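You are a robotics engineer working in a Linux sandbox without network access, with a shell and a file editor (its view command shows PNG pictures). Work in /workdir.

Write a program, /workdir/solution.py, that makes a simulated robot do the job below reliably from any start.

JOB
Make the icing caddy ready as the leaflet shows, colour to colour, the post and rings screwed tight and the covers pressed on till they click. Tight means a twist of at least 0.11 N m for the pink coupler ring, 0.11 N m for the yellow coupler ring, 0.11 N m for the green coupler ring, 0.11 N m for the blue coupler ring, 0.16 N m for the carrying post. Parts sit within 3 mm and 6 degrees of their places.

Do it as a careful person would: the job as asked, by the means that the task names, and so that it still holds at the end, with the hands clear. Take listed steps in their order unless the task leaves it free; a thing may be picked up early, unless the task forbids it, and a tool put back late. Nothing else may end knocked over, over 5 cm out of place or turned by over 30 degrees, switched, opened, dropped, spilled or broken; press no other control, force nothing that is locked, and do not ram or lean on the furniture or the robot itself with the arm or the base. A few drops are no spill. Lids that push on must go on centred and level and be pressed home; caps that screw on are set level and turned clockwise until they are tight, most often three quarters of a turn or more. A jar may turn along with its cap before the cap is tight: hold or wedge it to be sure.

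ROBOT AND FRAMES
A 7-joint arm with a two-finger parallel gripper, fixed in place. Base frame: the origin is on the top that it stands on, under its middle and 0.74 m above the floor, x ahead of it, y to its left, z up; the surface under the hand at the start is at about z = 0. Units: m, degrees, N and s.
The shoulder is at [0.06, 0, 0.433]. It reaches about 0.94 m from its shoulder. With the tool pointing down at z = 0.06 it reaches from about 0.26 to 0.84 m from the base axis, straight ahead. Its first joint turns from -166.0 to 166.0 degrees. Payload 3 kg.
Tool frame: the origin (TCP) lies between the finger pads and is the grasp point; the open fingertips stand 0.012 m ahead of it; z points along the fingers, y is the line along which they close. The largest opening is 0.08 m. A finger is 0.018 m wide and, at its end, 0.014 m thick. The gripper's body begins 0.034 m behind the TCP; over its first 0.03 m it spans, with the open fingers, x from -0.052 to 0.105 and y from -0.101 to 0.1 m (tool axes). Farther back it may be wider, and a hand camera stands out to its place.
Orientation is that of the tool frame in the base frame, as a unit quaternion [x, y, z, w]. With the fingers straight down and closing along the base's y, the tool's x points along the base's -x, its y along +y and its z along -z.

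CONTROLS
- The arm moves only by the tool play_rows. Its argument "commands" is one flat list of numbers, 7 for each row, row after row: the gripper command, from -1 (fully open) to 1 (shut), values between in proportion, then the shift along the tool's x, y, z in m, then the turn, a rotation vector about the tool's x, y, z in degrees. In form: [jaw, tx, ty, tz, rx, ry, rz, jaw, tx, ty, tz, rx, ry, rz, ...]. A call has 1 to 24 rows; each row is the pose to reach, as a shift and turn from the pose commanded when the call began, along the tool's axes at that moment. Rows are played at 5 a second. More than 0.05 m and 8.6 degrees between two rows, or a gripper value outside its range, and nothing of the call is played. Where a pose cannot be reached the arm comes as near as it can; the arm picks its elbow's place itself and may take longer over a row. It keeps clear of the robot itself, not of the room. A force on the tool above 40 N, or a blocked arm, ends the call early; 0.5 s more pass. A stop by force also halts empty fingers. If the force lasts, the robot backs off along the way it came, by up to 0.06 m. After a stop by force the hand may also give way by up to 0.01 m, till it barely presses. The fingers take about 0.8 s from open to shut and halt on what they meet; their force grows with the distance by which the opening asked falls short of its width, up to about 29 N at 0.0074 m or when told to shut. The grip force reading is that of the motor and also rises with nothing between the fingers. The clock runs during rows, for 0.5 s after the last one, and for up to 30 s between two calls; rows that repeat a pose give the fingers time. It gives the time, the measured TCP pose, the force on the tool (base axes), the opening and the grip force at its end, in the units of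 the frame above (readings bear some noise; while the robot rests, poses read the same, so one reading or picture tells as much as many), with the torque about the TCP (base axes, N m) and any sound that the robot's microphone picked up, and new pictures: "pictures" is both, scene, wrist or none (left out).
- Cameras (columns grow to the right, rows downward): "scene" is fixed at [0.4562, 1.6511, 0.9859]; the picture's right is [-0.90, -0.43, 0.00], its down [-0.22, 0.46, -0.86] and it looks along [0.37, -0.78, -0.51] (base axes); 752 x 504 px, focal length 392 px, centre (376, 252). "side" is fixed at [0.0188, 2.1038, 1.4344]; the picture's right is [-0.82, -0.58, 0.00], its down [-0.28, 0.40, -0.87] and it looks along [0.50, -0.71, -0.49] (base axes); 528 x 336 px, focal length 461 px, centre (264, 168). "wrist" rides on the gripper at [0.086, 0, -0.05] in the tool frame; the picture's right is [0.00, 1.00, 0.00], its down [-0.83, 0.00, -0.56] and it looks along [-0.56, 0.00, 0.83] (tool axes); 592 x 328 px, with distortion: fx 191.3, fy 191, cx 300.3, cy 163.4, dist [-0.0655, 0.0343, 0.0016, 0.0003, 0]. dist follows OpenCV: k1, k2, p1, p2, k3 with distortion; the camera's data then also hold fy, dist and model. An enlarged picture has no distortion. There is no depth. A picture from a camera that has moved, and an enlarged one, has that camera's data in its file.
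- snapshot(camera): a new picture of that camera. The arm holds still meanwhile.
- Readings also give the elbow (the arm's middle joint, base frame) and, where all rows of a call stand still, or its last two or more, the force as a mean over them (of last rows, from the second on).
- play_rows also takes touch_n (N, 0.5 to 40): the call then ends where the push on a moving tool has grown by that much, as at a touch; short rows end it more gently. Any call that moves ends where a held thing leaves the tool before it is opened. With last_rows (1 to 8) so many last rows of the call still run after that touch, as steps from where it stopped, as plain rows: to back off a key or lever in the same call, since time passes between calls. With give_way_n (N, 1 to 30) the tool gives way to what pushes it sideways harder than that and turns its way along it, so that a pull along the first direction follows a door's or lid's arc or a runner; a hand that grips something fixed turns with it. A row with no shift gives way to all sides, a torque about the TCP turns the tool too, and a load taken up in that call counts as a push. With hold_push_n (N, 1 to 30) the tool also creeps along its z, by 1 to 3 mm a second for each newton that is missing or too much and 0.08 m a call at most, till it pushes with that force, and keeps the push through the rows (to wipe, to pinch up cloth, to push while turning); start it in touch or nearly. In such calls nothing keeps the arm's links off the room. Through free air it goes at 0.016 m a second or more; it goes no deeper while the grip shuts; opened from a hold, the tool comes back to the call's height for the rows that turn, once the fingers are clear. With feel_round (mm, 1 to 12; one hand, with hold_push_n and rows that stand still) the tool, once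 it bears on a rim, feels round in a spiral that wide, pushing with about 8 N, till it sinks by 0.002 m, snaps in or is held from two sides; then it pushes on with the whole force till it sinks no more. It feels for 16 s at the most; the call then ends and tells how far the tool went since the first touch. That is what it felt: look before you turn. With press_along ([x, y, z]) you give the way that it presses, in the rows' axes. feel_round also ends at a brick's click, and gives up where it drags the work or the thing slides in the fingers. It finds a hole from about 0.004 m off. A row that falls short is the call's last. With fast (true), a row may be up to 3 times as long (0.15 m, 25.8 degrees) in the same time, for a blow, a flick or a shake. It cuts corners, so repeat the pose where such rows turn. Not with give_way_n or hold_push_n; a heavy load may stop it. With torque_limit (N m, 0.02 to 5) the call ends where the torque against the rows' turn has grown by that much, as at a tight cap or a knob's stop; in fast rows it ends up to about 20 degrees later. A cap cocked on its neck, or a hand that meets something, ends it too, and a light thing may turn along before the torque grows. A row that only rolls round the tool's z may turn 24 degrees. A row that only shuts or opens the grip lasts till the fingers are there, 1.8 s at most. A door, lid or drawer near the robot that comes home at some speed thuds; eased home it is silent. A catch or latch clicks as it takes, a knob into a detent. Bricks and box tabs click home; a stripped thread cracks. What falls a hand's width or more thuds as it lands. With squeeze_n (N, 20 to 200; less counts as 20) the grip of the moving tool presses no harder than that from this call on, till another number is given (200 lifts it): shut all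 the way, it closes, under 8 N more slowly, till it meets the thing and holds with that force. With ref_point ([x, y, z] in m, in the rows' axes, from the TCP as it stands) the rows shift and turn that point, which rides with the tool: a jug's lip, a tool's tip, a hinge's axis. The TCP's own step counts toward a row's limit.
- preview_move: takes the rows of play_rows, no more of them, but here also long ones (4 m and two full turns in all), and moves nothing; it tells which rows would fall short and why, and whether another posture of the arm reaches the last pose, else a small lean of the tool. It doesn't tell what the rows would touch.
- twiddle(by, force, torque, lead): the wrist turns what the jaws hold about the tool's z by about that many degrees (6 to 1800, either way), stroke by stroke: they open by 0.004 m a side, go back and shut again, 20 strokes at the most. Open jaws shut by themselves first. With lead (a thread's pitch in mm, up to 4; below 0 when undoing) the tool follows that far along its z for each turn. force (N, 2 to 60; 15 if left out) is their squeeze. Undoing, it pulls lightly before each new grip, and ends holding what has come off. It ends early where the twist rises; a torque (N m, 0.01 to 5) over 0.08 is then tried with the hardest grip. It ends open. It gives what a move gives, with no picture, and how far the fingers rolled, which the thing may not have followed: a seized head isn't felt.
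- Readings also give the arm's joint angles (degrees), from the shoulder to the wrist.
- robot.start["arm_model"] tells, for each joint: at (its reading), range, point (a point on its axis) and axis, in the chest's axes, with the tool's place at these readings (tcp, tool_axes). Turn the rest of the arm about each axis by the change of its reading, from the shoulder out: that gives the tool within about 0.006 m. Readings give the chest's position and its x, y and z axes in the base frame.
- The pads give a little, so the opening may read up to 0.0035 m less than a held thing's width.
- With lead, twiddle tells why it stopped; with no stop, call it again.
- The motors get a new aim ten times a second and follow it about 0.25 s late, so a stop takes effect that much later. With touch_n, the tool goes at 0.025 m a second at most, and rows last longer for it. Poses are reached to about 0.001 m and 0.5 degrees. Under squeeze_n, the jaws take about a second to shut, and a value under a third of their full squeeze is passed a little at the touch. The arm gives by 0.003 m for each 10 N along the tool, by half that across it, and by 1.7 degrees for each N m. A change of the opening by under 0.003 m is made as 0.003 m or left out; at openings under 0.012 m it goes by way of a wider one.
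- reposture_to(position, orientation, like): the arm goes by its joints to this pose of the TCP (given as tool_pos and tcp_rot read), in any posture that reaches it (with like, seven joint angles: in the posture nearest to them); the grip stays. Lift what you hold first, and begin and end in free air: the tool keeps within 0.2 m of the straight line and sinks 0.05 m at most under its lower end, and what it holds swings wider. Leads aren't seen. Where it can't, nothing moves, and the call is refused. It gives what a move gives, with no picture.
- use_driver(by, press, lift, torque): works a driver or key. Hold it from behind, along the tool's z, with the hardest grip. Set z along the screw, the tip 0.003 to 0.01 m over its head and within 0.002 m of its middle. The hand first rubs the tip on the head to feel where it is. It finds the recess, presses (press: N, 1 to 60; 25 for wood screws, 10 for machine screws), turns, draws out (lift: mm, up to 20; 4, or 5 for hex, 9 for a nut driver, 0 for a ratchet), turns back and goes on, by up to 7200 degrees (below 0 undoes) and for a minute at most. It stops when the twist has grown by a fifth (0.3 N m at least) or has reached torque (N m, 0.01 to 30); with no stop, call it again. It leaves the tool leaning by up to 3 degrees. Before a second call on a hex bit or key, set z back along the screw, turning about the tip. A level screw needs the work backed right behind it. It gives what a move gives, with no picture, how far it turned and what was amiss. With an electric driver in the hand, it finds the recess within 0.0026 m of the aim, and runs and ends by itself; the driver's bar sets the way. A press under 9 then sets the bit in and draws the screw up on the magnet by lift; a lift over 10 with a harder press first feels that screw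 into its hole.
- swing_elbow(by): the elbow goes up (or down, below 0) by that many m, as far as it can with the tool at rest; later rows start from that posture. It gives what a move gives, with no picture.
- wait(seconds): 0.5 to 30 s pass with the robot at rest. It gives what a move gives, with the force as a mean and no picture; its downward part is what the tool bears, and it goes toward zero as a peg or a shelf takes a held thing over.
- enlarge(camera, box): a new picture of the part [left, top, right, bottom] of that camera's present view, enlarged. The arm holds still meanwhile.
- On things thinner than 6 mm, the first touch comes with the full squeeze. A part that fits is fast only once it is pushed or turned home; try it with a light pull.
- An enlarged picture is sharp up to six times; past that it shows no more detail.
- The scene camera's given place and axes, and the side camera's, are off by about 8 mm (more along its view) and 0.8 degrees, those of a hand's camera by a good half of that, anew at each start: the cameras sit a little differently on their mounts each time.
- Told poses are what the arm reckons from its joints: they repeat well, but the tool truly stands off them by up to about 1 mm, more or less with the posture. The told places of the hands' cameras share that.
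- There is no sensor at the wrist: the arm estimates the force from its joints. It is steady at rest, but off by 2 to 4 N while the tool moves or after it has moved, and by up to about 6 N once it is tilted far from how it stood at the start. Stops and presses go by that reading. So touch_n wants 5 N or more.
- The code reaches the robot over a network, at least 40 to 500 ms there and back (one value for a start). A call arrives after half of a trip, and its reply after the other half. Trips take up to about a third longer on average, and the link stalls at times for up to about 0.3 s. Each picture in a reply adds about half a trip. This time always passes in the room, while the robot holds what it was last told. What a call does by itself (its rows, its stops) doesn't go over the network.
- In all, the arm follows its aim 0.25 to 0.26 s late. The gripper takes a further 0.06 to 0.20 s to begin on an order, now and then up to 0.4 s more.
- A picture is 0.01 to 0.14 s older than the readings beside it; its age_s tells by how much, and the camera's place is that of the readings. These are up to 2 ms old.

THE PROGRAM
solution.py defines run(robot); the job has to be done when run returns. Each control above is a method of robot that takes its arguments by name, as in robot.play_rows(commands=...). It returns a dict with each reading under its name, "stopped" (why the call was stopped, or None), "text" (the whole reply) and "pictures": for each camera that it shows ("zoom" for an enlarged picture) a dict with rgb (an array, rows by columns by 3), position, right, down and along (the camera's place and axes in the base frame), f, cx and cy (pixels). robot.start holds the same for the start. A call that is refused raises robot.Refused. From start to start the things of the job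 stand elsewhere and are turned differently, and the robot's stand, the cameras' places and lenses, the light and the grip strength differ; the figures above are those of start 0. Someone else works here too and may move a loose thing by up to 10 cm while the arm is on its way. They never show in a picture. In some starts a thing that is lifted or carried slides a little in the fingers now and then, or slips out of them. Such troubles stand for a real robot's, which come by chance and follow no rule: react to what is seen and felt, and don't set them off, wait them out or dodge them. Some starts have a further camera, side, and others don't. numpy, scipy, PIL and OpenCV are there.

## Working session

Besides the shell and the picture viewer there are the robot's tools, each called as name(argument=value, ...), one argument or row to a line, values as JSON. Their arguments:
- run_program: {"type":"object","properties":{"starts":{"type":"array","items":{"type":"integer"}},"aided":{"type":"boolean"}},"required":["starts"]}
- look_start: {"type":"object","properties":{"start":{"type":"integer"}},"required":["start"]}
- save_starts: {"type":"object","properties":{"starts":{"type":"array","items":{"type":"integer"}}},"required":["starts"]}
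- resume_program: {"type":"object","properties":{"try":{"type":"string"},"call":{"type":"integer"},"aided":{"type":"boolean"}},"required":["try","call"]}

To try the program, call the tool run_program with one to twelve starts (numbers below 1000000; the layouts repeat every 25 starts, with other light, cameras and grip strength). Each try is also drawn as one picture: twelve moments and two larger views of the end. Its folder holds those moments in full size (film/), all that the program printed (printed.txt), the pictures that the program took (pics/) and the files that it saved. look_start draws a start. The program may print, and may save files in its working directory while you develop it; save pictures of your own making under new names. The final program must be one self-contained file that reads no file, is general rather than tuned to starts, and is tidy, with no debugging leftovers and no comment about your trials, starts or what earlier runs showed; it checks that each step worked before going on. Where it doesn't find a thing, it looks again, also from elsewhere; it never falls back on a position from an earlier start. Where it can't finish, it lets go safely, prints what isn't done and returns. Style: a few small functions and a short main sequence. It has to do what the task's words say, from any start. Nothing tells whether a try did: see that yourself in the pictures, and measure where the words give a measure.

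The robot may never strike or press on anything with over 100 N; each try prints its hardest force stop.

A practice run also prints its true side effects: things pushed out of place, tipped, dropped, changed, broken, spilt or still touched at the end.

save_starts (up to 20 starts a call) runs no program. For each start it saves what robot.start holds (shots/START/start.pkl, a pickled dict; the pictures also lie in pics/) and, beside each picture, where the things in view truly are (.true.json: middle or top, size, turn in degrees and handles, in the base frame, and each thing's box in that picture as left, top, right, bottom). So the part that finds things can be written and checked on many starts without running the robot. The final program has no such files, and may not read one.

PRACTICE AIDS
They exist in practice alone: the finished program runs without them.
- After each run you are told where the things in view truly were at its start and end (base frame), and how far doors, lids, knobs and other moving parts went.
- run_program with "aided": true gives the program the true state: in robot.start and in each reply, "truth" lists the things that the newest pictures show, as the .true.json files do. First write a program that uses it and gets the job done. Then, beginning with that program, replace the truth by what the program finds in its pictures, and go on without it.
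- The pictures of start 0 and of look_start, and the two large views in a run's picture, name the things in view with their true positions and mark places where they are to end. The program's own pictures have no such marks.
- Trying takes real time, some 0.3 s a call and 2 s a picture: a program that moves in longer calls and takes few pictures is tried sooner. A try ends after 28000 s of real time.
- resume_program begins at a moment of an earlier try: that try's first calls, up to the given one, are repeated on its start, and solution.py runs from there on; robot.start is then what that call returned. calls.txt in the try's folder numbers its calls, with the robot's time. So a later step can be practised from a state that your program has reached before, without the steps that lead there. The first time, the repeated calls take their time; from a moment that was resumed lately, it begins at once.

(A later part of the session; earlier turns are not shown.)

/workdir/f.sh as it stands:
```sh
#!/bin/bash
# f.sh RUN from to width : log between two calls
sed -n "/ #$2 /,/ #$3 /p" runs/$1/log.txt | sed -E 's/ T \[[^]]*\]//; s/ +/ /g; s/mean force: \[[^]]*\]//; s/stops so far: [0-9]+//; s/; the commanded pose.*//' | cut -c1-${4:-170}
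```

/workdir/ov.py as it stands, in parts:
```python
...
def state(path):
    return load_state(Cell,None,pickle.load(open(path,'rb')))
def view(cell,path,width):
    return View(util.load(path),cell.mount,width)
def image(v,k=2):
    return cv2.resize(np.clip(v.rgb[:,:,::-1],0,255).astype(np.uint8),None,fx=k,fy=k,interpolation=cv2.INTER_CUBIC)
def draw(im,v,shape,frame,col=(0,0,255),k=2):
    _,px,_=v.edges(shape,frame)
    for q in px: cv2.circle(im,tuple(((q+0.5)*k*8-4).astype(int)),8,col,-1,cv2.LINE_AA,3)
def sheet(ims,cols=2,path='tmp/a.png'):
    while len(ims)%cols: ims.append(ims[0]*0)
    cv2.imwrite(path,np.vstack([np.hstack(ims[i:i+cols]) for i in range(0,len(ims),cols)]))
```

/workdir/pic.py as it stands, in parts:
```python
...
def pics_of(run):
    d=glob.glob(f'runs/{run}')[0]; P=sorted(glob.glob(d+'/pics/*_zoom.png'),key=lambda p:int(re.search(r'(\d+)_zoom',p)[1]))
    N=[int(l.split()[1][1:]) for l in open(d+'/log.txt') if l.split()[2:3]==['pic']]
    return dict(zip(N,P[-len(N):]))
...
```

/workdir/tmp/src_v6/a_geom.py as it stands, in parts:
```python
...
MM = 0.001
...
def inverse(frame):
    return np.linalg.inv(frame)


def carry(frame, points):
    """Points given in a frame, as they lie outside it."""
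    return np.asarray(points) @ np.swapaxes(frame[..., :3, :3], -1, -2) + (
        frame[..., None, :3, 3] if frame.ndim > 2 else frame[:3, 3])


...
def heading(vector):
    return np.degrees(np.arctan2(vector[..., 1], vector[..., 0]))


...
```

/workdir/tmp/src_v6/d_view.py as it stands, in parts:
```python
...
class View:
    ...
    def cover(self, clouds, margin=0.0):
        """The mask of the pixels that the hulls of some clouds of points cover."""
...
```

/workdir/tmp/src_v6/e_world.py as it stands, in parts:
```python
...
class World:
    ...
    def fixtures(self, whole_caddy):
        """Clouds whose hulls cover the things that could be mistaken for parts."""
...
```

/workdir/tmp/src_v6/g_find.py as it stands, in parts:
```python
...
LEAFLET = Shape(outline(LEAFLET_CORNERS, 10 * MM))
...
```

View /workdir/tmp/a.png

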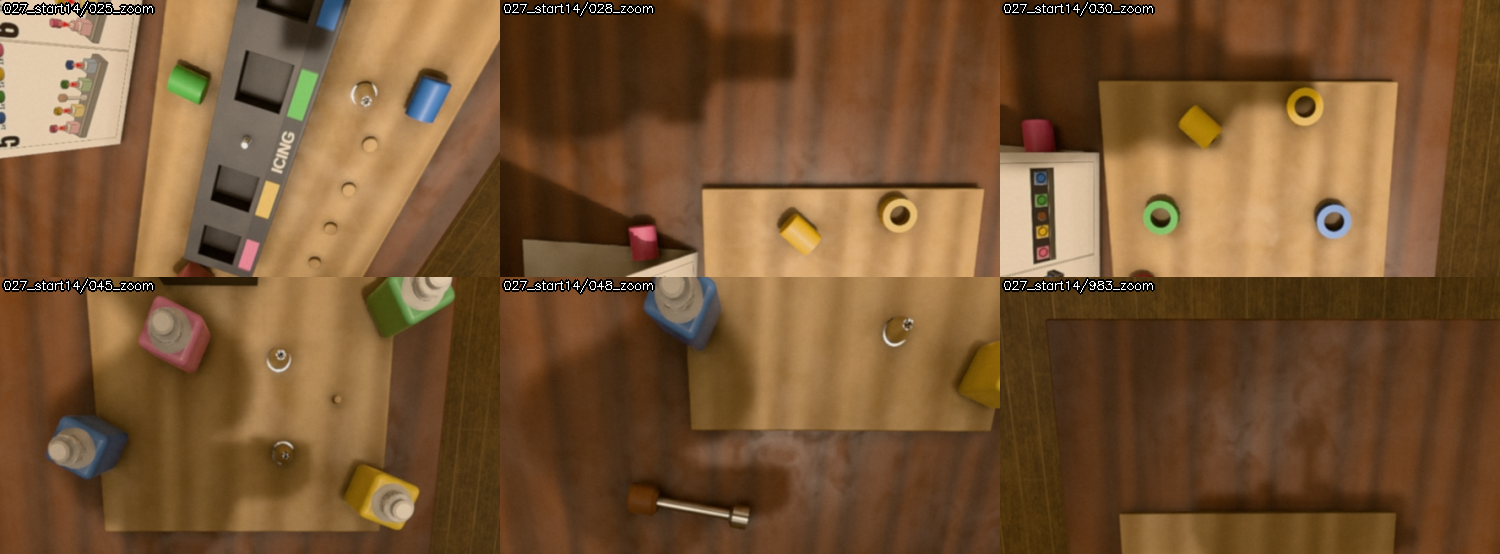

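```bash
cd /workdir && cat src/e_world.py ov.py; ./f.sh 027_start14 962 975 150 | head -30; ls runs/027_start14/ | tr '\n' ' ' | cut -c1-1500
```

```text
# ---------------------------------------------------------------- the table and what is on it

# The board's frame lies on the table, under the caddy's at the outset. Pegs are given as x, y, radius and top.
BOARD_X, BOARD_Y, BOARD_TOP = (-0.42, 0.42), (-0.187, 0.111), 0.014
PEGS = [(x, -0.124, 0.007, 0.018) for x in (-0.14, -0.085, -0.03, 0.025)] + [(-0.28, -0.135, 0.004, 0.03)]
STUD = (0, 0, 0.004, CADDY_TOP + 0.014)
LEAFLET_HALF, LEAFLET_DEPTH, LEAFLET_TOP = 0.21, 0.149, 0.257
LEAFLET_CORNERS = np.array([(-LEAFLET_HALF, 0, 0), (LEAFLET_HALF, 0, 0), (LEAFLET_HALF, LEAFLET_DEPTH, LEAFLET_TOP),
                            (-LEAFLET_HALF, LEAFLET_DEPTH, LEAFLET_TOP)])
SEARCH_X, SEARCH_Y, TILE = (-0.68, 0.66), (-0.22, 0.34), 0.04
MAP_CORNER, MAP_SIZE = np.array([-0.9, -0.4]), np.array([1700, 1000])


# For each kind of part: how high its foot ends above the caddy's top, how far above that it first
# meets what it goes on, and how far above that it rests before it is screwed or pressed home.
Seat = collections.namedtuple("Seat", "height entry rest")
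SEATS = {"post": Seat(0, 16 * MM, 5 * MM), "bottle": Seat(-22 * MM, 22 * MM, 0), "tip": Seat(69.5 * MM, 9.5 * MM, 0),
         "ring": Seat(57.3 * MM, 47 * MM, 5 * MM), "cover": Seat(74.6 * MM, 30 * MM, 0.9 * MM)}
PLACES = {kind: ("middle",) if kind == "post" else COLOURS for kind in SEATS}


class Part:
    """A part of the kit. It has a place once it is on the caddy, and is done once it is fast there."""

    def __init__(self, kind, colour, frame):
        self.kind, self.colour, self.frame, self.shape = kind, colour, frame, SHAPES[kind]
        self.place, self.done, self.moves, self.doubtful = None, False, 0, kind in ("ring", "cover")

    def __str__(self):
        return f"{self.colour} {self.kind}" if self.colour else self.kind

    @property
    def middle(self):
        return carry(self.frame, self.shape.middle)


class Relief:
    """The height of whatever stands on each square millimetre of the table."""

    def __init__(self, board, heights):
        self.board, self.heights, self.widened = board, heights, {0: heights}

    @staticmethod
    def bare(board, caddy, leaflet):
        """The relief of the board, the caddy, the leaflet and the robot's plate."""
        x, y = np.meshgrid(*[corner + np.arange(size) * MM for corner, size in zip(MAP_CORNER, MAP_SIZE)])
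        points = carry(board, np.stack([x, y, 0 * x], -1))
        x, y, _ = np.moveaxis(carry(inverse(leaflet), points), -1, 0)
        heights = (np.abs(x) < LEAFLET_HALF) * LEAFLET_TOP * np.maximum(0, 1 - np.abs(y / LEAFLET_DEPTH - 1))
        for frame, (left, right), (front, back), top, pegs in ((board, BOARD_X, BOARD_Y, BOARD_TOP, PEGS),
                                                               (caddy, CADDY_X, CADDY_Y, CADDY_TOP, [STUD])):
            x, y, _ = np.moveaxis(carry(inverse(frame), points), -1, 0)
            heights[(x > left) & (x < right) & (y > front) & (y < back)] = top
            for peg_x, peg_y, radius, peg_top in pegs:
                heights[np.hypot(x - peg_x, y - peg_y) < radius] = peg_top
        return Relief(board, np.maximum(heights, PLATE[2] * (np.abs(points) < PLATE).all(-1)).astype(np.float32))

    def cells(self, points):
        local = (points[..., :2] - self.board[:2, 3]) @ self.board[:2, :2]
        cells = np.clip((local - MAP_CORNER) / MM + 0.5, 0, MAP_SIZE - 1).astype(np.int32)
        return cells[..., 1], cells[..., 0]

    def with_parts(self, parts):
        heights = self.heights.copy()
        for part in parts:
            points = carry(part.frame, part.shape.skin)
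            np.maximum.at(heights, self.cells(points), points[:, 2].astype(np.float32))
        return Relief(self.board, heights)

    def top(self, points, margin=0):
        """The greatest height within so many mm of each point."""
        if margin not in self.widened:
            reached = max(done for done in self.widened if done < margin)
            heights = self.widened[reached]
            for step in np.diff([*range(reached, margin, 4), margin]):
                heights = cv2.dilate(heights, disc(step))
            self.widened[margin] = heights
        return self.widened[margin][self.cells(points)]

    def room(self, frames, cloud, margins, beneath):
        """The widest of some sideways margins, in mm, that a cloud of points keeps in each frame."""
        room, left = np.zeros(len(frames)), np.arange(len(frames))
        points = carry(frames.astype(np.float32), cloud.astype(np.float32))
        for margin in margins:
            clear = (points[..., 2] - self.top(points, margin) > beneath).all(1)
            left, points = left[clear], points[clear]
            room[left] = margin
        return room


class World:
    """What is known of the table: the board, the caddy, the leaflet and the parts."""

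    def __init__(self, caddy, leaflet, hue, pockets):
        self.caddy, self.leaflet, self.hue, self.pockets = caddy, leaflet, hue, pockets
        self.board = pose(caddy[:3, 3] * [1, 1, 0]) @ turn(Z, heading(caddy[:3, 0]))
        self.floor = Relief.bare(self.board, caddy, leaflet)
        self.parts, self.blanks = [], []

    def move_caddy(self, caddy):
        """Takes note of a new pose of the caddy and of all that is on it."""
        for part in self.parts:
            if part.place:
                part.frame = caddy @ inverse(self.caddy) @ part.frame
        self.caddy, self.floor = caddy, Relief.bare(self.board, caddy, self.leaflet)

    def home(self, kind, place):
        """Where a kind of part ends at a place: on the stud, in a pocket or on the bottle there."""
        home = self.caddy @ pose([self.pockets.get(place, 0), 0, SEATS[kind].height])
        if kind != "bottle" and (bottle := self.placed("bottle", place)):
            home[:2, 3] = bottle.frame[:2, 3]
        return home

    def placed(self, kind, place):
        return next((part for part in self.parts if (part.kind, part.place) == (kind, place)), None)

    def align(self, place, frame):
        """Moves all the parts at a place sideways to where one of them was seen."""
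        for part in self.parts:
            if part.place == place:
                part.frame = shifted(part.frame, (frame - part.frame)[:3, 3] * [1, 1, 0])

    def loose(self):
        return [part for part in self.parts if not part.place]

    def forget(self, part):
        """Strikes off a part that is not where it was thought to be."""
        self.parts.remove(part)
        self.blanks.append(part)

    def relief(self, without=(), filled=False):
        """The relief without some parts, and maybe with the caddy as it will be when it is filled."""
        coming = [Part(kind, None, self.home(kind, place)) for kind in ("post", "bottle", "cover")
                  for place in PLACES[kind] if filled]
        return self.floor.with_parts([part for part in self.parts if part not in without] + coming)

    def fixtures(self, whole_caddy):
        """Clouds whose hulls cover the things that could be mistaken for parts."""
        caddy = [np.vstack([rectangle(CADDY_X, CADDY_Y, z) for z in (BOARD_TOP - CADDY_TOP, 0)])]
        stand = carry(self.leaflet, np.vstack([LEAFLET_CORNERS, LEAFLET_CORNERS[:2] + 2 * LEAFLET_DEPTH * Y]))
        pegs = [np.vstack([around(np.arange(0, 360, 30), radius, z) for z in (BOARD_TOP, top)]) + [x, y, 0]
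                for x, y, radius, top in PEGS]
        return ([stand] + [carry(self.board, cloud) for cloud in pegs]
                + [carry(self.caddy, cloud) for cloud in (caddy if whole_caddy else LABELS)])

    def tiles(self):
        """The middles of the tiles in which to search, on the floor."""
        centres = carry(self.board, grid(np.arange(*SEARCH_X, TILE), np.arange(*SEARCH_Y, TILE), [0]))
        return centres + Z * self.floor.top(centres).clip(0, CADDY_TOP)[:, None]
from solution import *
import util, pickle, glob
def state(path):
    return load_state(Cell,None,pickle.load(open(path,'rb')))
def view(cell,path,width):
    return View(util.load(path),cell.mount,width)
def image(v,k=2):
    return cv2.resize(np.clip(v.rgb[:,:,::-1],0,255).astype(np.uint8),None,fx=k,fy=k,interpolation=cv2.INTER_CUBIC)
def draw(im,v,shape,frame,col=(0,0,255),k=2):
    _,px,_=v.edges(shape,frame)
    for q in px: cv2.circle(im,tuple(((q+0.5)*k*8-4).astype(int)),8,col,-1,cv2.LINE_AA,3)
def sheet(ims,cols=2,path='tmp/a.png'):
    while len(ims)%cols: ims.append(ims[0]*0)
    cv2.imwrite(path,np.vstack([np.hstack(ims[i:i+cols]) for i in range(0,len(ims),cols)]))
 4147 #962 play 3r j1.00 [ -0.8 0.9 -26.6] [ 0.1 -0.3 -0.1] -> t2328.8 [510. 190.9 185.1] F [0.8, 1.3, 0.2] w0.0 q [ 22 17 0 139 -1 24 -157] 
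 4148 #963 play 3r j1.00 [ 1.8 -1.3 -10.6] [0.2 0.1 0.5] -> t2330.2 [512.5 192.6 195.9] F [-1.0, 0.5, -0.2] w0.0 q [ 22 16 1 139 0 25 -157] 
 4149 #964 play 2r j-0.25 [0. 0. 0.] [-0. 0. 0.] -> t2331.9 [512.5 192.5 195.8] F [-1.0, 0.3, -0.3] w50.0 q [ 22 16 1 139 0 25 -157] 
 4150 #965 pic
 4150 seated yellow cover 0.662 22.2 [ 0.55 -0.17 -0.3 ] 0.804
 4150 STATE 965
 4151 options pink cover pink 0.006 [np.float64(12.1), np.float64(26.4)]
 4151 PLAN pink cover None 7.06 -142 0.028 0.04 [0.08 0.37 0.01] 90
 4155 #966 play 17r j-0.25 [-224.9 -183.9 6.8] [-11.3 -2.3 -63.3] -> t2337.6 [287.8 376.8 189.6] F [1.6, -1.7, -0.2] w50.0 q [ 44 13 16 143 -22 33 -16
 4158 #967 play 14r j-0.25 [ -99. -237.4 11.1] [-16.6 -0.1 -63.5] -> t2341.3 [ 32.7 391.5 158.9] F [1.9, 0.5, 1.5] w50.0 q [ 66 17 30 146 -45 40 -173]
 4159 #968 repo {} -> t2343.3 [ 32.4 391. 157.8] F [1.3, 0.4, 0.9] w50.0 q [ 94 15 3 147 -35 35 -179] 
 4160 #969 pic
 4161 refit pink cover 0.433 2.74 [ 6.91 -5.32 0. ] [113.31 139.86 0. ]
 4161 STATE 969
 4161 options green cover green 0.006 [np.float64(4.8)]
 4161 PLAN green cover green 4.76 37.5 0.028 0.04 [0.05 0.54 0.01] 90
 4166 #970 play 21r j0.00 [10.1 37.1 -3.3] [ 16.6 -21.5 98.3] -> t2350.2 [ 53.9 423.6 164.5] F [-0.4, -1.5, 1.7] w40.0 q [ 94 20 -3 134 1 49 -114] 
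 4169 #971 play 20r j0.00 [ 13.6 -33.9 -22.9] [-13.3 -28.1 94.3] -> t2355.2 [ 52.4 466.4 170.5] F [0.9, -2.1, 1.6] w40.0 q [ 93 27 -10 123 32 63 -43] 
 4173 #972 play 20r j0.00 [-72.1 -25.3 -14.3] [-34.7 -0.6 88.9] -> t2360.1 [ 59.6 540.8 150.3] F [-1.6, 1.0, 2.0] w40.0 q [ 89 38 -13 114 66 69 28] 
 4174 #973 play 4r j0.00 [-60.6 -0.3 45.7] [ 0.1 -0.1 0.2] -> t2361.8 [ 59.8 540.2 74.1] F [0.8, -0.2, 4.2] w40.0 q [ 87 49 -11 108 69 67 23] 
 4175 #974 pic
 4175 refit green cover 0.798 30.2 [-0.96 1.12 -0. ] [-0. 0. -0.24]
 4176 #975 play 3r j0.00 [-19.3 1.6 15.5] [-0.1 -0.1 0.4] -> t2363.9 [ 59.3 541.9 49.4] F [-1.1, -0.9, 4.0] w40.0 q [ 87 52 -10 106 70 66 23] 
calls.txt film film.png log.txt pics printed.txt solution.py state_0061.pkl state_0063.pkl state_0076.pkl state_0094.pkl state_0125.pkl state_0139.pkl state_0140.pkl state_0151.pkl state_0152.pkl state_0164.pkl state_0165.pkl state_0180.pkl state_0181.pkl state_0200.pkl state_0201.pkl state_0217.pkl state_0218.pkl state_0236.pkl state_0237.pkl state_0250.pkl state_0251.pkl state_0267.pkl state_0287.pkl state_0300.pkl state_0331.pkl state_0345.pkl state_0366.pkl state_0380.pkl state_0459.pkl state_0468.pkl state_0535.pkl state_0544.pkl state_0617.pkl state_0626.pkl state_0698.pkl state_0707.pkl state_0787.pkl state_0796.pkl state_0852.pkl state_0855.pkl state_0869.pkl state_0878.pkl state_0881.pkl state_0887.pkl state_0939.pkl state_0942.pkl state_0956.pkl state_0965.pkl state_0969.pkl state_0985.pkl state_0994.pkl state_1040.pkl state_1082.pkl state_1128.pkl 
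```

```bash
cd /workdir && cat src/d_view.py; cat > tmp/x.py <<'E'
import sys; sys.path.insert(0,'.')
from ov import *
from pic import pics_of
c=state('runs/027_start14/state_0965.pkl'); w=c.world
P=pics_of('027_start14')
p=[q for q in w.parts if str(q)=='pink cover'][0]
print(carry(inverse(w.leaflet),p.middle), carry(inverse(w.leaflet),np.array([.088,.367,.015])), (inverse(w.board)@w.leaflet)[:3,3], heading((inverse(w.board)@w.leaflet)[:3,0]))
ims=[]
for n in (19,21,23,969):
    v=view(c,P[n],0.05 if n>900 else 0.08); im=image(v,1.25); k=1.25
    draw(im,v,LEAFLET,w.leaflet,(0,255,0),k); draw(im,v,p.shape,p.frame,(255,255,0),k)
    h=v.cover(w.fixtures(True),2*MM); cs,_=cv2.findContours(cv2.resize(h.astype(np.uint8),im.shape[1::-1]),cv2.RETR_LIST,cv2.CHAIN_APPROX_NONE); cv2.drawContours(im,cs,-1,(0,0,255),1)
    ims.append(im)
sheet(ims)
E
python3 tmp/x.py
```

```text
# ---------------------------------------------------------------- pictures

# From and to which hue a colour goes, counted from the board's, and its least saturation.
HUES = {"pink": (270, 333, 0.15), "yellow": (3.2, 27, 0.18), "green": (27, 130, 0.2), "blue": (140, 220, 0.08)}


def disc(radius):
    return cv2.getStructuringElement(cv2.MORPH_ELLIPSE, (2 * radius + 1,) * 2)


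def camera_pose(picture):
    axes = np.stack([picture["right"], picture["down"], picture["along"]], 1)
    return pose(picture["position"], Rotation.from_matrix(axes).as_matrix())


class Mount:
    """Where the wrist camera sits on the tool, as told and as corrected from pictures."""

    def __init__(self, picture, tool):
        self.told, self.correction = inverse(tool) @ camera_pose(picture), np.eye(4)
        self.lens = {name: picture[name] for name in ("f", "cx", "cy", "dist")}
        self.size = np.array(picture["rgb"].shape[1::-1])

    def box(self, target, zoom):
        """The part of the camera's picture to enlarge round a point given in the tool frame."""
        x, y, z = carry(inverse(self.told @ self.correction), target)
        lens, square = self.lens, (x * x + y * y) / (z * z)
        scale = lens["f"] / z * (1 + lens["dist"][0] * square + lens["dist"][1] * square ** 2)
        half = self.size / 2 / zoom
        centre = np.clip([lens["cx"] + scale * x, lens["cy"] + scale * y], half, self.size - half)
        return np.clip([*(centre - half), *(centre + half)], 0, [*self.size, *self.size]).round(1).tolist()


class View:
    """An enlarged wrist picture with its camera."""

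    def __init__(self, picture, mount, width):
        self.mount, self.told, self.width = mount, camera_pose(picture), width
        self.focal, self.centre = picture["f"], np.array([picture["cx"], picture["cy"]]) - 0.5
        self.rgb = cv2.GaussianBlur(np.asarray(picture["rgb"], np.float32), (0, 0), 0.7)
        self.size, self.tool = mount.size, self.told @ inverse(mount.told)
        self.fingers = self.cover([carry(self.tool, cloud) for cloud in finger_clouds(width, 0.05)], 2 * MM)

    @property
    def camera(self):
        return self.told @ self.mount.correction

    @property
    def eye(self):
        return self.camera[:3, 3]

    def project(self, points):
        local = carry(inverse(self.camera), points)
        return self.centre + self.focal * local[..., :2] / np.maximum(local[..., 2:], 0.01)

    def on_level(self, pixels, z):
        """Where the rays through pixels meet the level z."""
        slopes = (np.asarray(pixels) - self.centre) / self.focal
        rays = np.append(slopes, np.ones_like(slopes[..., :1]), -1) @ self.camera[:3, :3].T
        return self.eye + rays * (z - self.eye[2]) / np.minimum(rays[..., 2:], -0.02)

    def pixels_per_metre(self, point):
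        return self.focal / max((point - self.eye) @ self.camera[:3, 2], 0.01)

    def cover(self, clouds, margin=0.0):
        """The mask of the pixels that the hulls of some clouds of points cover."""
        mask = np.zeros(self.rgb.shape[:2], np.uint8)
        for cloud in clouds:
            hull = cv2.convexHull(np.clip(self.project(cloud), -2e4, 2e4).round().astype(np.int32))
            cv2.fillConvexPoly(mask, hull, 1)
            if margin:
                cv2.polylines(mask, [hull], True, 1, 1 + int(2 * margin * self.pixels_per_metre(cloud.mean(0))))
        return mask > 0

    def covered_by(self, parts, behind=None):
        """The mask of the pixels that parts cover, or only what of them stands in front of a point."""
        clouds = [carry(part.frame, cloud) for part in parts for cloud in part.shape.hulls]
        return self.cover([cloud for cloud in clouds if behind is None
                           or norm(cloud.mean(0) - self.eye) < norm(behind - self.eye)], MM)

    def shows(self, pixels, hidden=None, border=3):
        """Which pixels lie in the picture and are not covered."""
        column, row = np.moveaxis(np.clip(pixels, 0, self.size - 1).astype(int), -1, 0)
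        covered = self.fingers if hidden is None else self.fingers | hidden
        return ((pixels > border) & (pixels < self.size - 1 - border)).all(-1) & ~covered[row, column]

    def sample(self, pixels, image=None):
        maps = np.asarray(pixels, np.float32)
        return cv2.remap(self.rgb if image is None else image, maps, None, cv2.INTER_LINEAR,
                         borderMode=cv2.BORDER_REPLICATE)

    def edges(self, shape, frame, hidden=None):
        """The shape's edge points in sight: in space, in the picture, and their normals there."""
        points, tangents = shape.seen_edges(carry(inverse(frame), self.eye))
        pixels = self.project(carry(frame, points))
        along = self.project(carry(frame, points + 0.1 * MM * tangents)) - pixels
        shown = self.shows(pixels, hidden)
        return carry(frame, points)[shown], pixels[shown], unit(along[shown, ::-1] * [1, -1])

    def nearest_edges(self, pixels, normals, spread):
        """How far along each normal the picture has an edge, and how well that one matches."""
        offsets = np.arange(-2 * np.ceil(spread) - 2, 2 * np.ceil(spread) + 2.1, 0.5)
        across = pixels[:, None] + offsets[:, None] * normals[:, None]
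        along = normals[:, None, ::-1] * [1, -1]
        lines = [np.sqrt(self.sample(across + k * along) + 20) for k in (-2.4, -1.2, 0, 1.2, 2.4)]
        profile = sum(lines) / len(lines)
        rise = norm(profile[:, 4:] - profile[:, :-4])
        before, at, after = rise[:, :-2], rise[:, 1:-1], rise[:, 2:]
        places = offsets[3:-3] + 0.25 * np.clip((before - after) / np.minimum(before - 2 * at + after, -1e-6), -1, 1)
        match = (at >= before) * (at > after) * at ** 2 / (at ** 2 + 0.45 ** 2) * np.exp(-0.5 * (places / spread) ** 2)
        best = np.arange(len(pixels)), match.argmax(1)
        return places[best], match[best]

    def hsv(self):
        return cv2.cvtColor(self.rgb, cv2.COLOR_RGB2HSV)

    def coloured(self, colour, board_hue):
        """The mask of the pixels of a colour. Hues count from the board's, which takes out the cast."""
        low, high, least = HUES[colour]
        hue = (self.hsv[..., 0] - board_hue) % 360
        return ((hue > low) & (hue < high) & (self.hsv[..., 1] > least) & (self.hsv[..., 2] > 20)).astype(np.float32)

    def gradients(self):
        """The structure tensor's parts xx, xy and yy, over all colour channels."""
        down, right = np.gradient(np.sqrt(self.rgb + 20), axis=(0, 1))
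        return [(first * second).sum(2) for first, second in ((right, right), (right, down), (down, down))]

    def corners(self, blur):
        """How strongly the picture changes in all directions near each pixel."""
        xx, xy, yy = [cv2.GaussianBlur(part, (0, 0), blur) for part in self.gradients]
        return np.sqrt(np.maximum(0, (xx + yy) / 2 - np.hypot((xx - yy) / 2, xy)))

    def edge_maps(self, tolerance):
        """For each of 12 directions, how strong an edge across it runs near each pixel."""
        xx, xy, yy = [cv2.GaussianBlur(part, (0, 0), 0.8) for part in self.gradients]
        square = np.hypot(xx - yy, 2 * xy)
        strength, direction = square / (square + 0.25 ** 2), np.degrees(np.arctan2(2 * xy, xx - yy)) / 2
        maps = [strength * (np.abs(wrap(direction - angle, 180)) < 20) for angle in range(0, 180, 15)]
        return np.array([cv2.GaussianBlur(cv2.dilate(one, disc(int(tolerance))), (0, 0), tolerance / 2) for one in maps])


def edge_equations(view, shape, frame, spread, hidden):
    """Normal equations for a small change of a shape's pose and of the camera's mount."""
    points, pixels, normals = view.edges(shape, frame, hidden)
    if not len(points):
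        return np.zeros((12, 12)), np.zeros(12), np.zeros(0)
    middle = carry(frame, shape.middle)
    spread = max(spread * view.pixels_per_metre(middle), 1.0)
    offsets, match = view.nearest_edges(pixels, normals, spread)
    local = carry(inverse(view.camera), points)
    slant = -np.einsum("nk,nk->n", normals, local[:, :2]) / local[:, 2]
    rate = np.column_stack([normals, slant]) * view.focal / local[:, 2:]
    in_base = rate @ view.camera[:3, :3].T
    rows = np.hstack([in_base, np.radians(np.cross(points - middle, in_base)),
                      -rate, -np.radians(np.cross(local, rate))])
    weighted = rows.T * match / (2 * spread) ** 2
    return weighted @ rows, weighted @ offsets, match


def nudged(frame, change, about):
    """A pose shifted by change[:3] and turned by the rotation vector change[3:] about a point."""
    return pose(about + change[:3]) @ turn(unit(change[3:]), norm(change[3:])) @ pose(-about) @ frame


class Fit:
    """A shape's pose, the share of its edges that pictures bear out, and how much speaks for it."""

    def __init__(self, frame, matches):
        self.frame, self.matches = frame, matches
        self.quality, self.evidence = matches.sum() / max(len(matches), 25), (matches - 0.4).sum()


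RESTING = (0.02, 0.02, 0.05 * MM, 0.05, 0.05, 30)
PROPPED = (0.02, 0.02, 5 * MM, 8, 8, 30)
FREE = (0.02, 0.02, 0.02, 30, 30, 30)
FINE = (2.5 * MM, 1.6 * MM, 1 * MM, 0.6 * MM, 0.4 * MM, 0.3 * MM, 0.25 * MM)


def fit(views, shape, guess, leeway=RESTING, spreads=FINE, hidden=None, axes=np.eye(3), mount_leeway=None):
    """The pose near a guess at which a shape's edges lie on those of the pictures, and how well they do.

    The leeway tells how far the guess may be off, in shifts along and turns about the given axes.
    With a mount_leeway the camera's mount is corrected at the same time.
    """
    frame, mount, count = guess, views[0].mount, 6 if mount_leeway is None else 12
    hidden, both = hidden or [None] * len(views), np.kron(np.eye(2), axes)
    prior = np.zeros((12, 12))
    prior[:6, :6] = both @ np.diag(np.power(leeway, -2.0)) @ both.T
    prior[6:, 6:] = np.diag(np.power(mount_leeway or FREE, -2.0))
    for spread in np.repeat(spreads, 2):
        squares, sides, matches = zip(*[edge_equations(view, shape, frame, spread, mask)
                                        for view, mask in zip(views, hidden)])
        middle = carry(frame, shape.middle)
        drift = np.concatenate([middle - carry(guess, shape.middle), turn_between(guess, frame),
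                                mount.correction[:3, 3], turn_between(np.eye(4), mount.correction)])
        change = np.linalg.solve((sum(squares) + prior)[:count, :count], (sum(sides) - prior @ drift)[:count])
        frame = nudged(frame, change[:6], middle)
        if mount_leeway:
            mount.correction = mount.correction @ nudged(np.eye(4), change[6:], np.zeros(3))
    return Fit(frame, np.concatenate(matches))


def refind_caddy(view, guess, hidden=None):
    """The best fit of the caddy within some centimetres of a guess."""
    fits = [fit([view], CADDY, guess @ pose(offset), spreads=(4 * MM, 2 * MM, MM), hidden=[hidden])
            for offset in grid(spaced(-0.012, 0.012, 0.012), spaced(-0.02, 0.02, 0.004), [0])]
    return max(fits, key=lambda one: one.evidence)


def calibrate(views, guess):
    """The caddy's pose in pictures from several sides; corrects the camera's mount so that they agree."""
    seen = [refind_caddy(view, guess).frame for view in views]
    rates = [np.hstack([np.eye(2), -view.camera[:2, :2]]) for view in views]
    offsets = [(frame - guess)[:2, 3] for frame in seen]
    change = np.linalg.lstsq(np.vstack(rates), np.concatenate(offsets), rcond=0.05)[0]
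    views[0].mount.correction = pose([*change[2:], 0])
    start = shifted(pose(guess[:3, 3], seen[0][:3, :3]), [*change[:2], 0])
    found = fit(views, CADDY, start, (0.02, 0.02, 0.005, 0.05, 0.05, 10), (3 * MM,) + FINE,
                mount_leeway=(0.005,) * 3 + (0.5,) * 3)
    dbg("calibrated", found.quality, change * 1e3, views[0].mount.correction[:3, 3] * 1e3, turn_between(np.eye(4), views[0].mount.correction), found.frame[:3, 3] * 1e3)  #D
    if found.quality < 0.6:
        raise Trouble("the pictures of the caddy do not agree")
    return found.frame


def top_view(view, frame, x_range, y_range, step):
    """The picture as seen from straight above a frame's plane, and where it shows anything."""
    x, y = np.meshgrid(np.arange(*x_range, step), np.arange(*y_range, step))
    pixels = view.project(carry(frame, np.stack([x, y, 0 * x], -1)))
    return view.sample(pixels), view.shows(pixels)


def caddy_template(angle, step):
    """Brightness and extent of the caddy with a strip of board round it, seen from above."""
    size = int(0.4 / step)
    brightness, extent = np.zeros((2, size, size), np.float32)
    strip = rectangle(np.add(CADDY_X, (-0.012, 0.012)), np.add(CADDY_Y, (-0.012, 0.012)))
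    layers = [(extent, strip, 1), (brightness, strip, 0.8), (brightness, rectangle(CADDY_X, CADDY_Y), 0.35)]
    layers += [(brightness, rim, 0.2) for rim in POCKET_RIMS] + [(brightness, label, 0.9) for label in LABELS]
    for image, corners, value in layers:
        pixels = carry(turn(Z, angle), corners)[:, :2] / step + size // 2
        cv2.fillConvexPoly(image, (pixels * 16).astype(np.int32), value, shift=4)
    return cv2.GaussianBlur(brightness, (0, 0), 1), extent


def spot_caddy(view):
    """The caddy's pose in a wide picture, and how well its edges match there."""
    step, level = 4 * MM, pose([*view.eye[:2], CADDY_TOP])
    image, shown = top_view(view, level, (-0.7, 0.7), (-0.7, 0.7), step)
    brightness = cv2.GaussianBlur(np.where(shown, image.max(2), image.mean()), (0, 0), 1)
    finds = []
    for angle in range(0, 360, 3):
        template, extent = caddy_template(angle, step)
        likeness = cv2.matchTemplate(brightness, template, cv2.TM_CCOEFF_NORMED, mask=extent)
        _, best, _, corner = cv2.minMaxLoc(np.where(np.abs(likeness) < 1, likeness, 0))
        middle = (np.array(corner) + len(template) // 2) * step - 0.7
        finds.append((best, level @ pose([*middle, 0]) @ turn(Z, angle)))
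    finds.sort(key=lambda find: -find[0])
    fits = [fit([view], CADDY, guess, spreads=(5 * MM, 3 * MM, 2 * MM, MM)) for _, guess in finds[:6]]
    return max(fits, key=lambda result: result.quality)
[0.23 0.06 0.01] [0.22 0.05 0.02] [ 0.14  0.14 -0.  ] -4.4166641621690115
```

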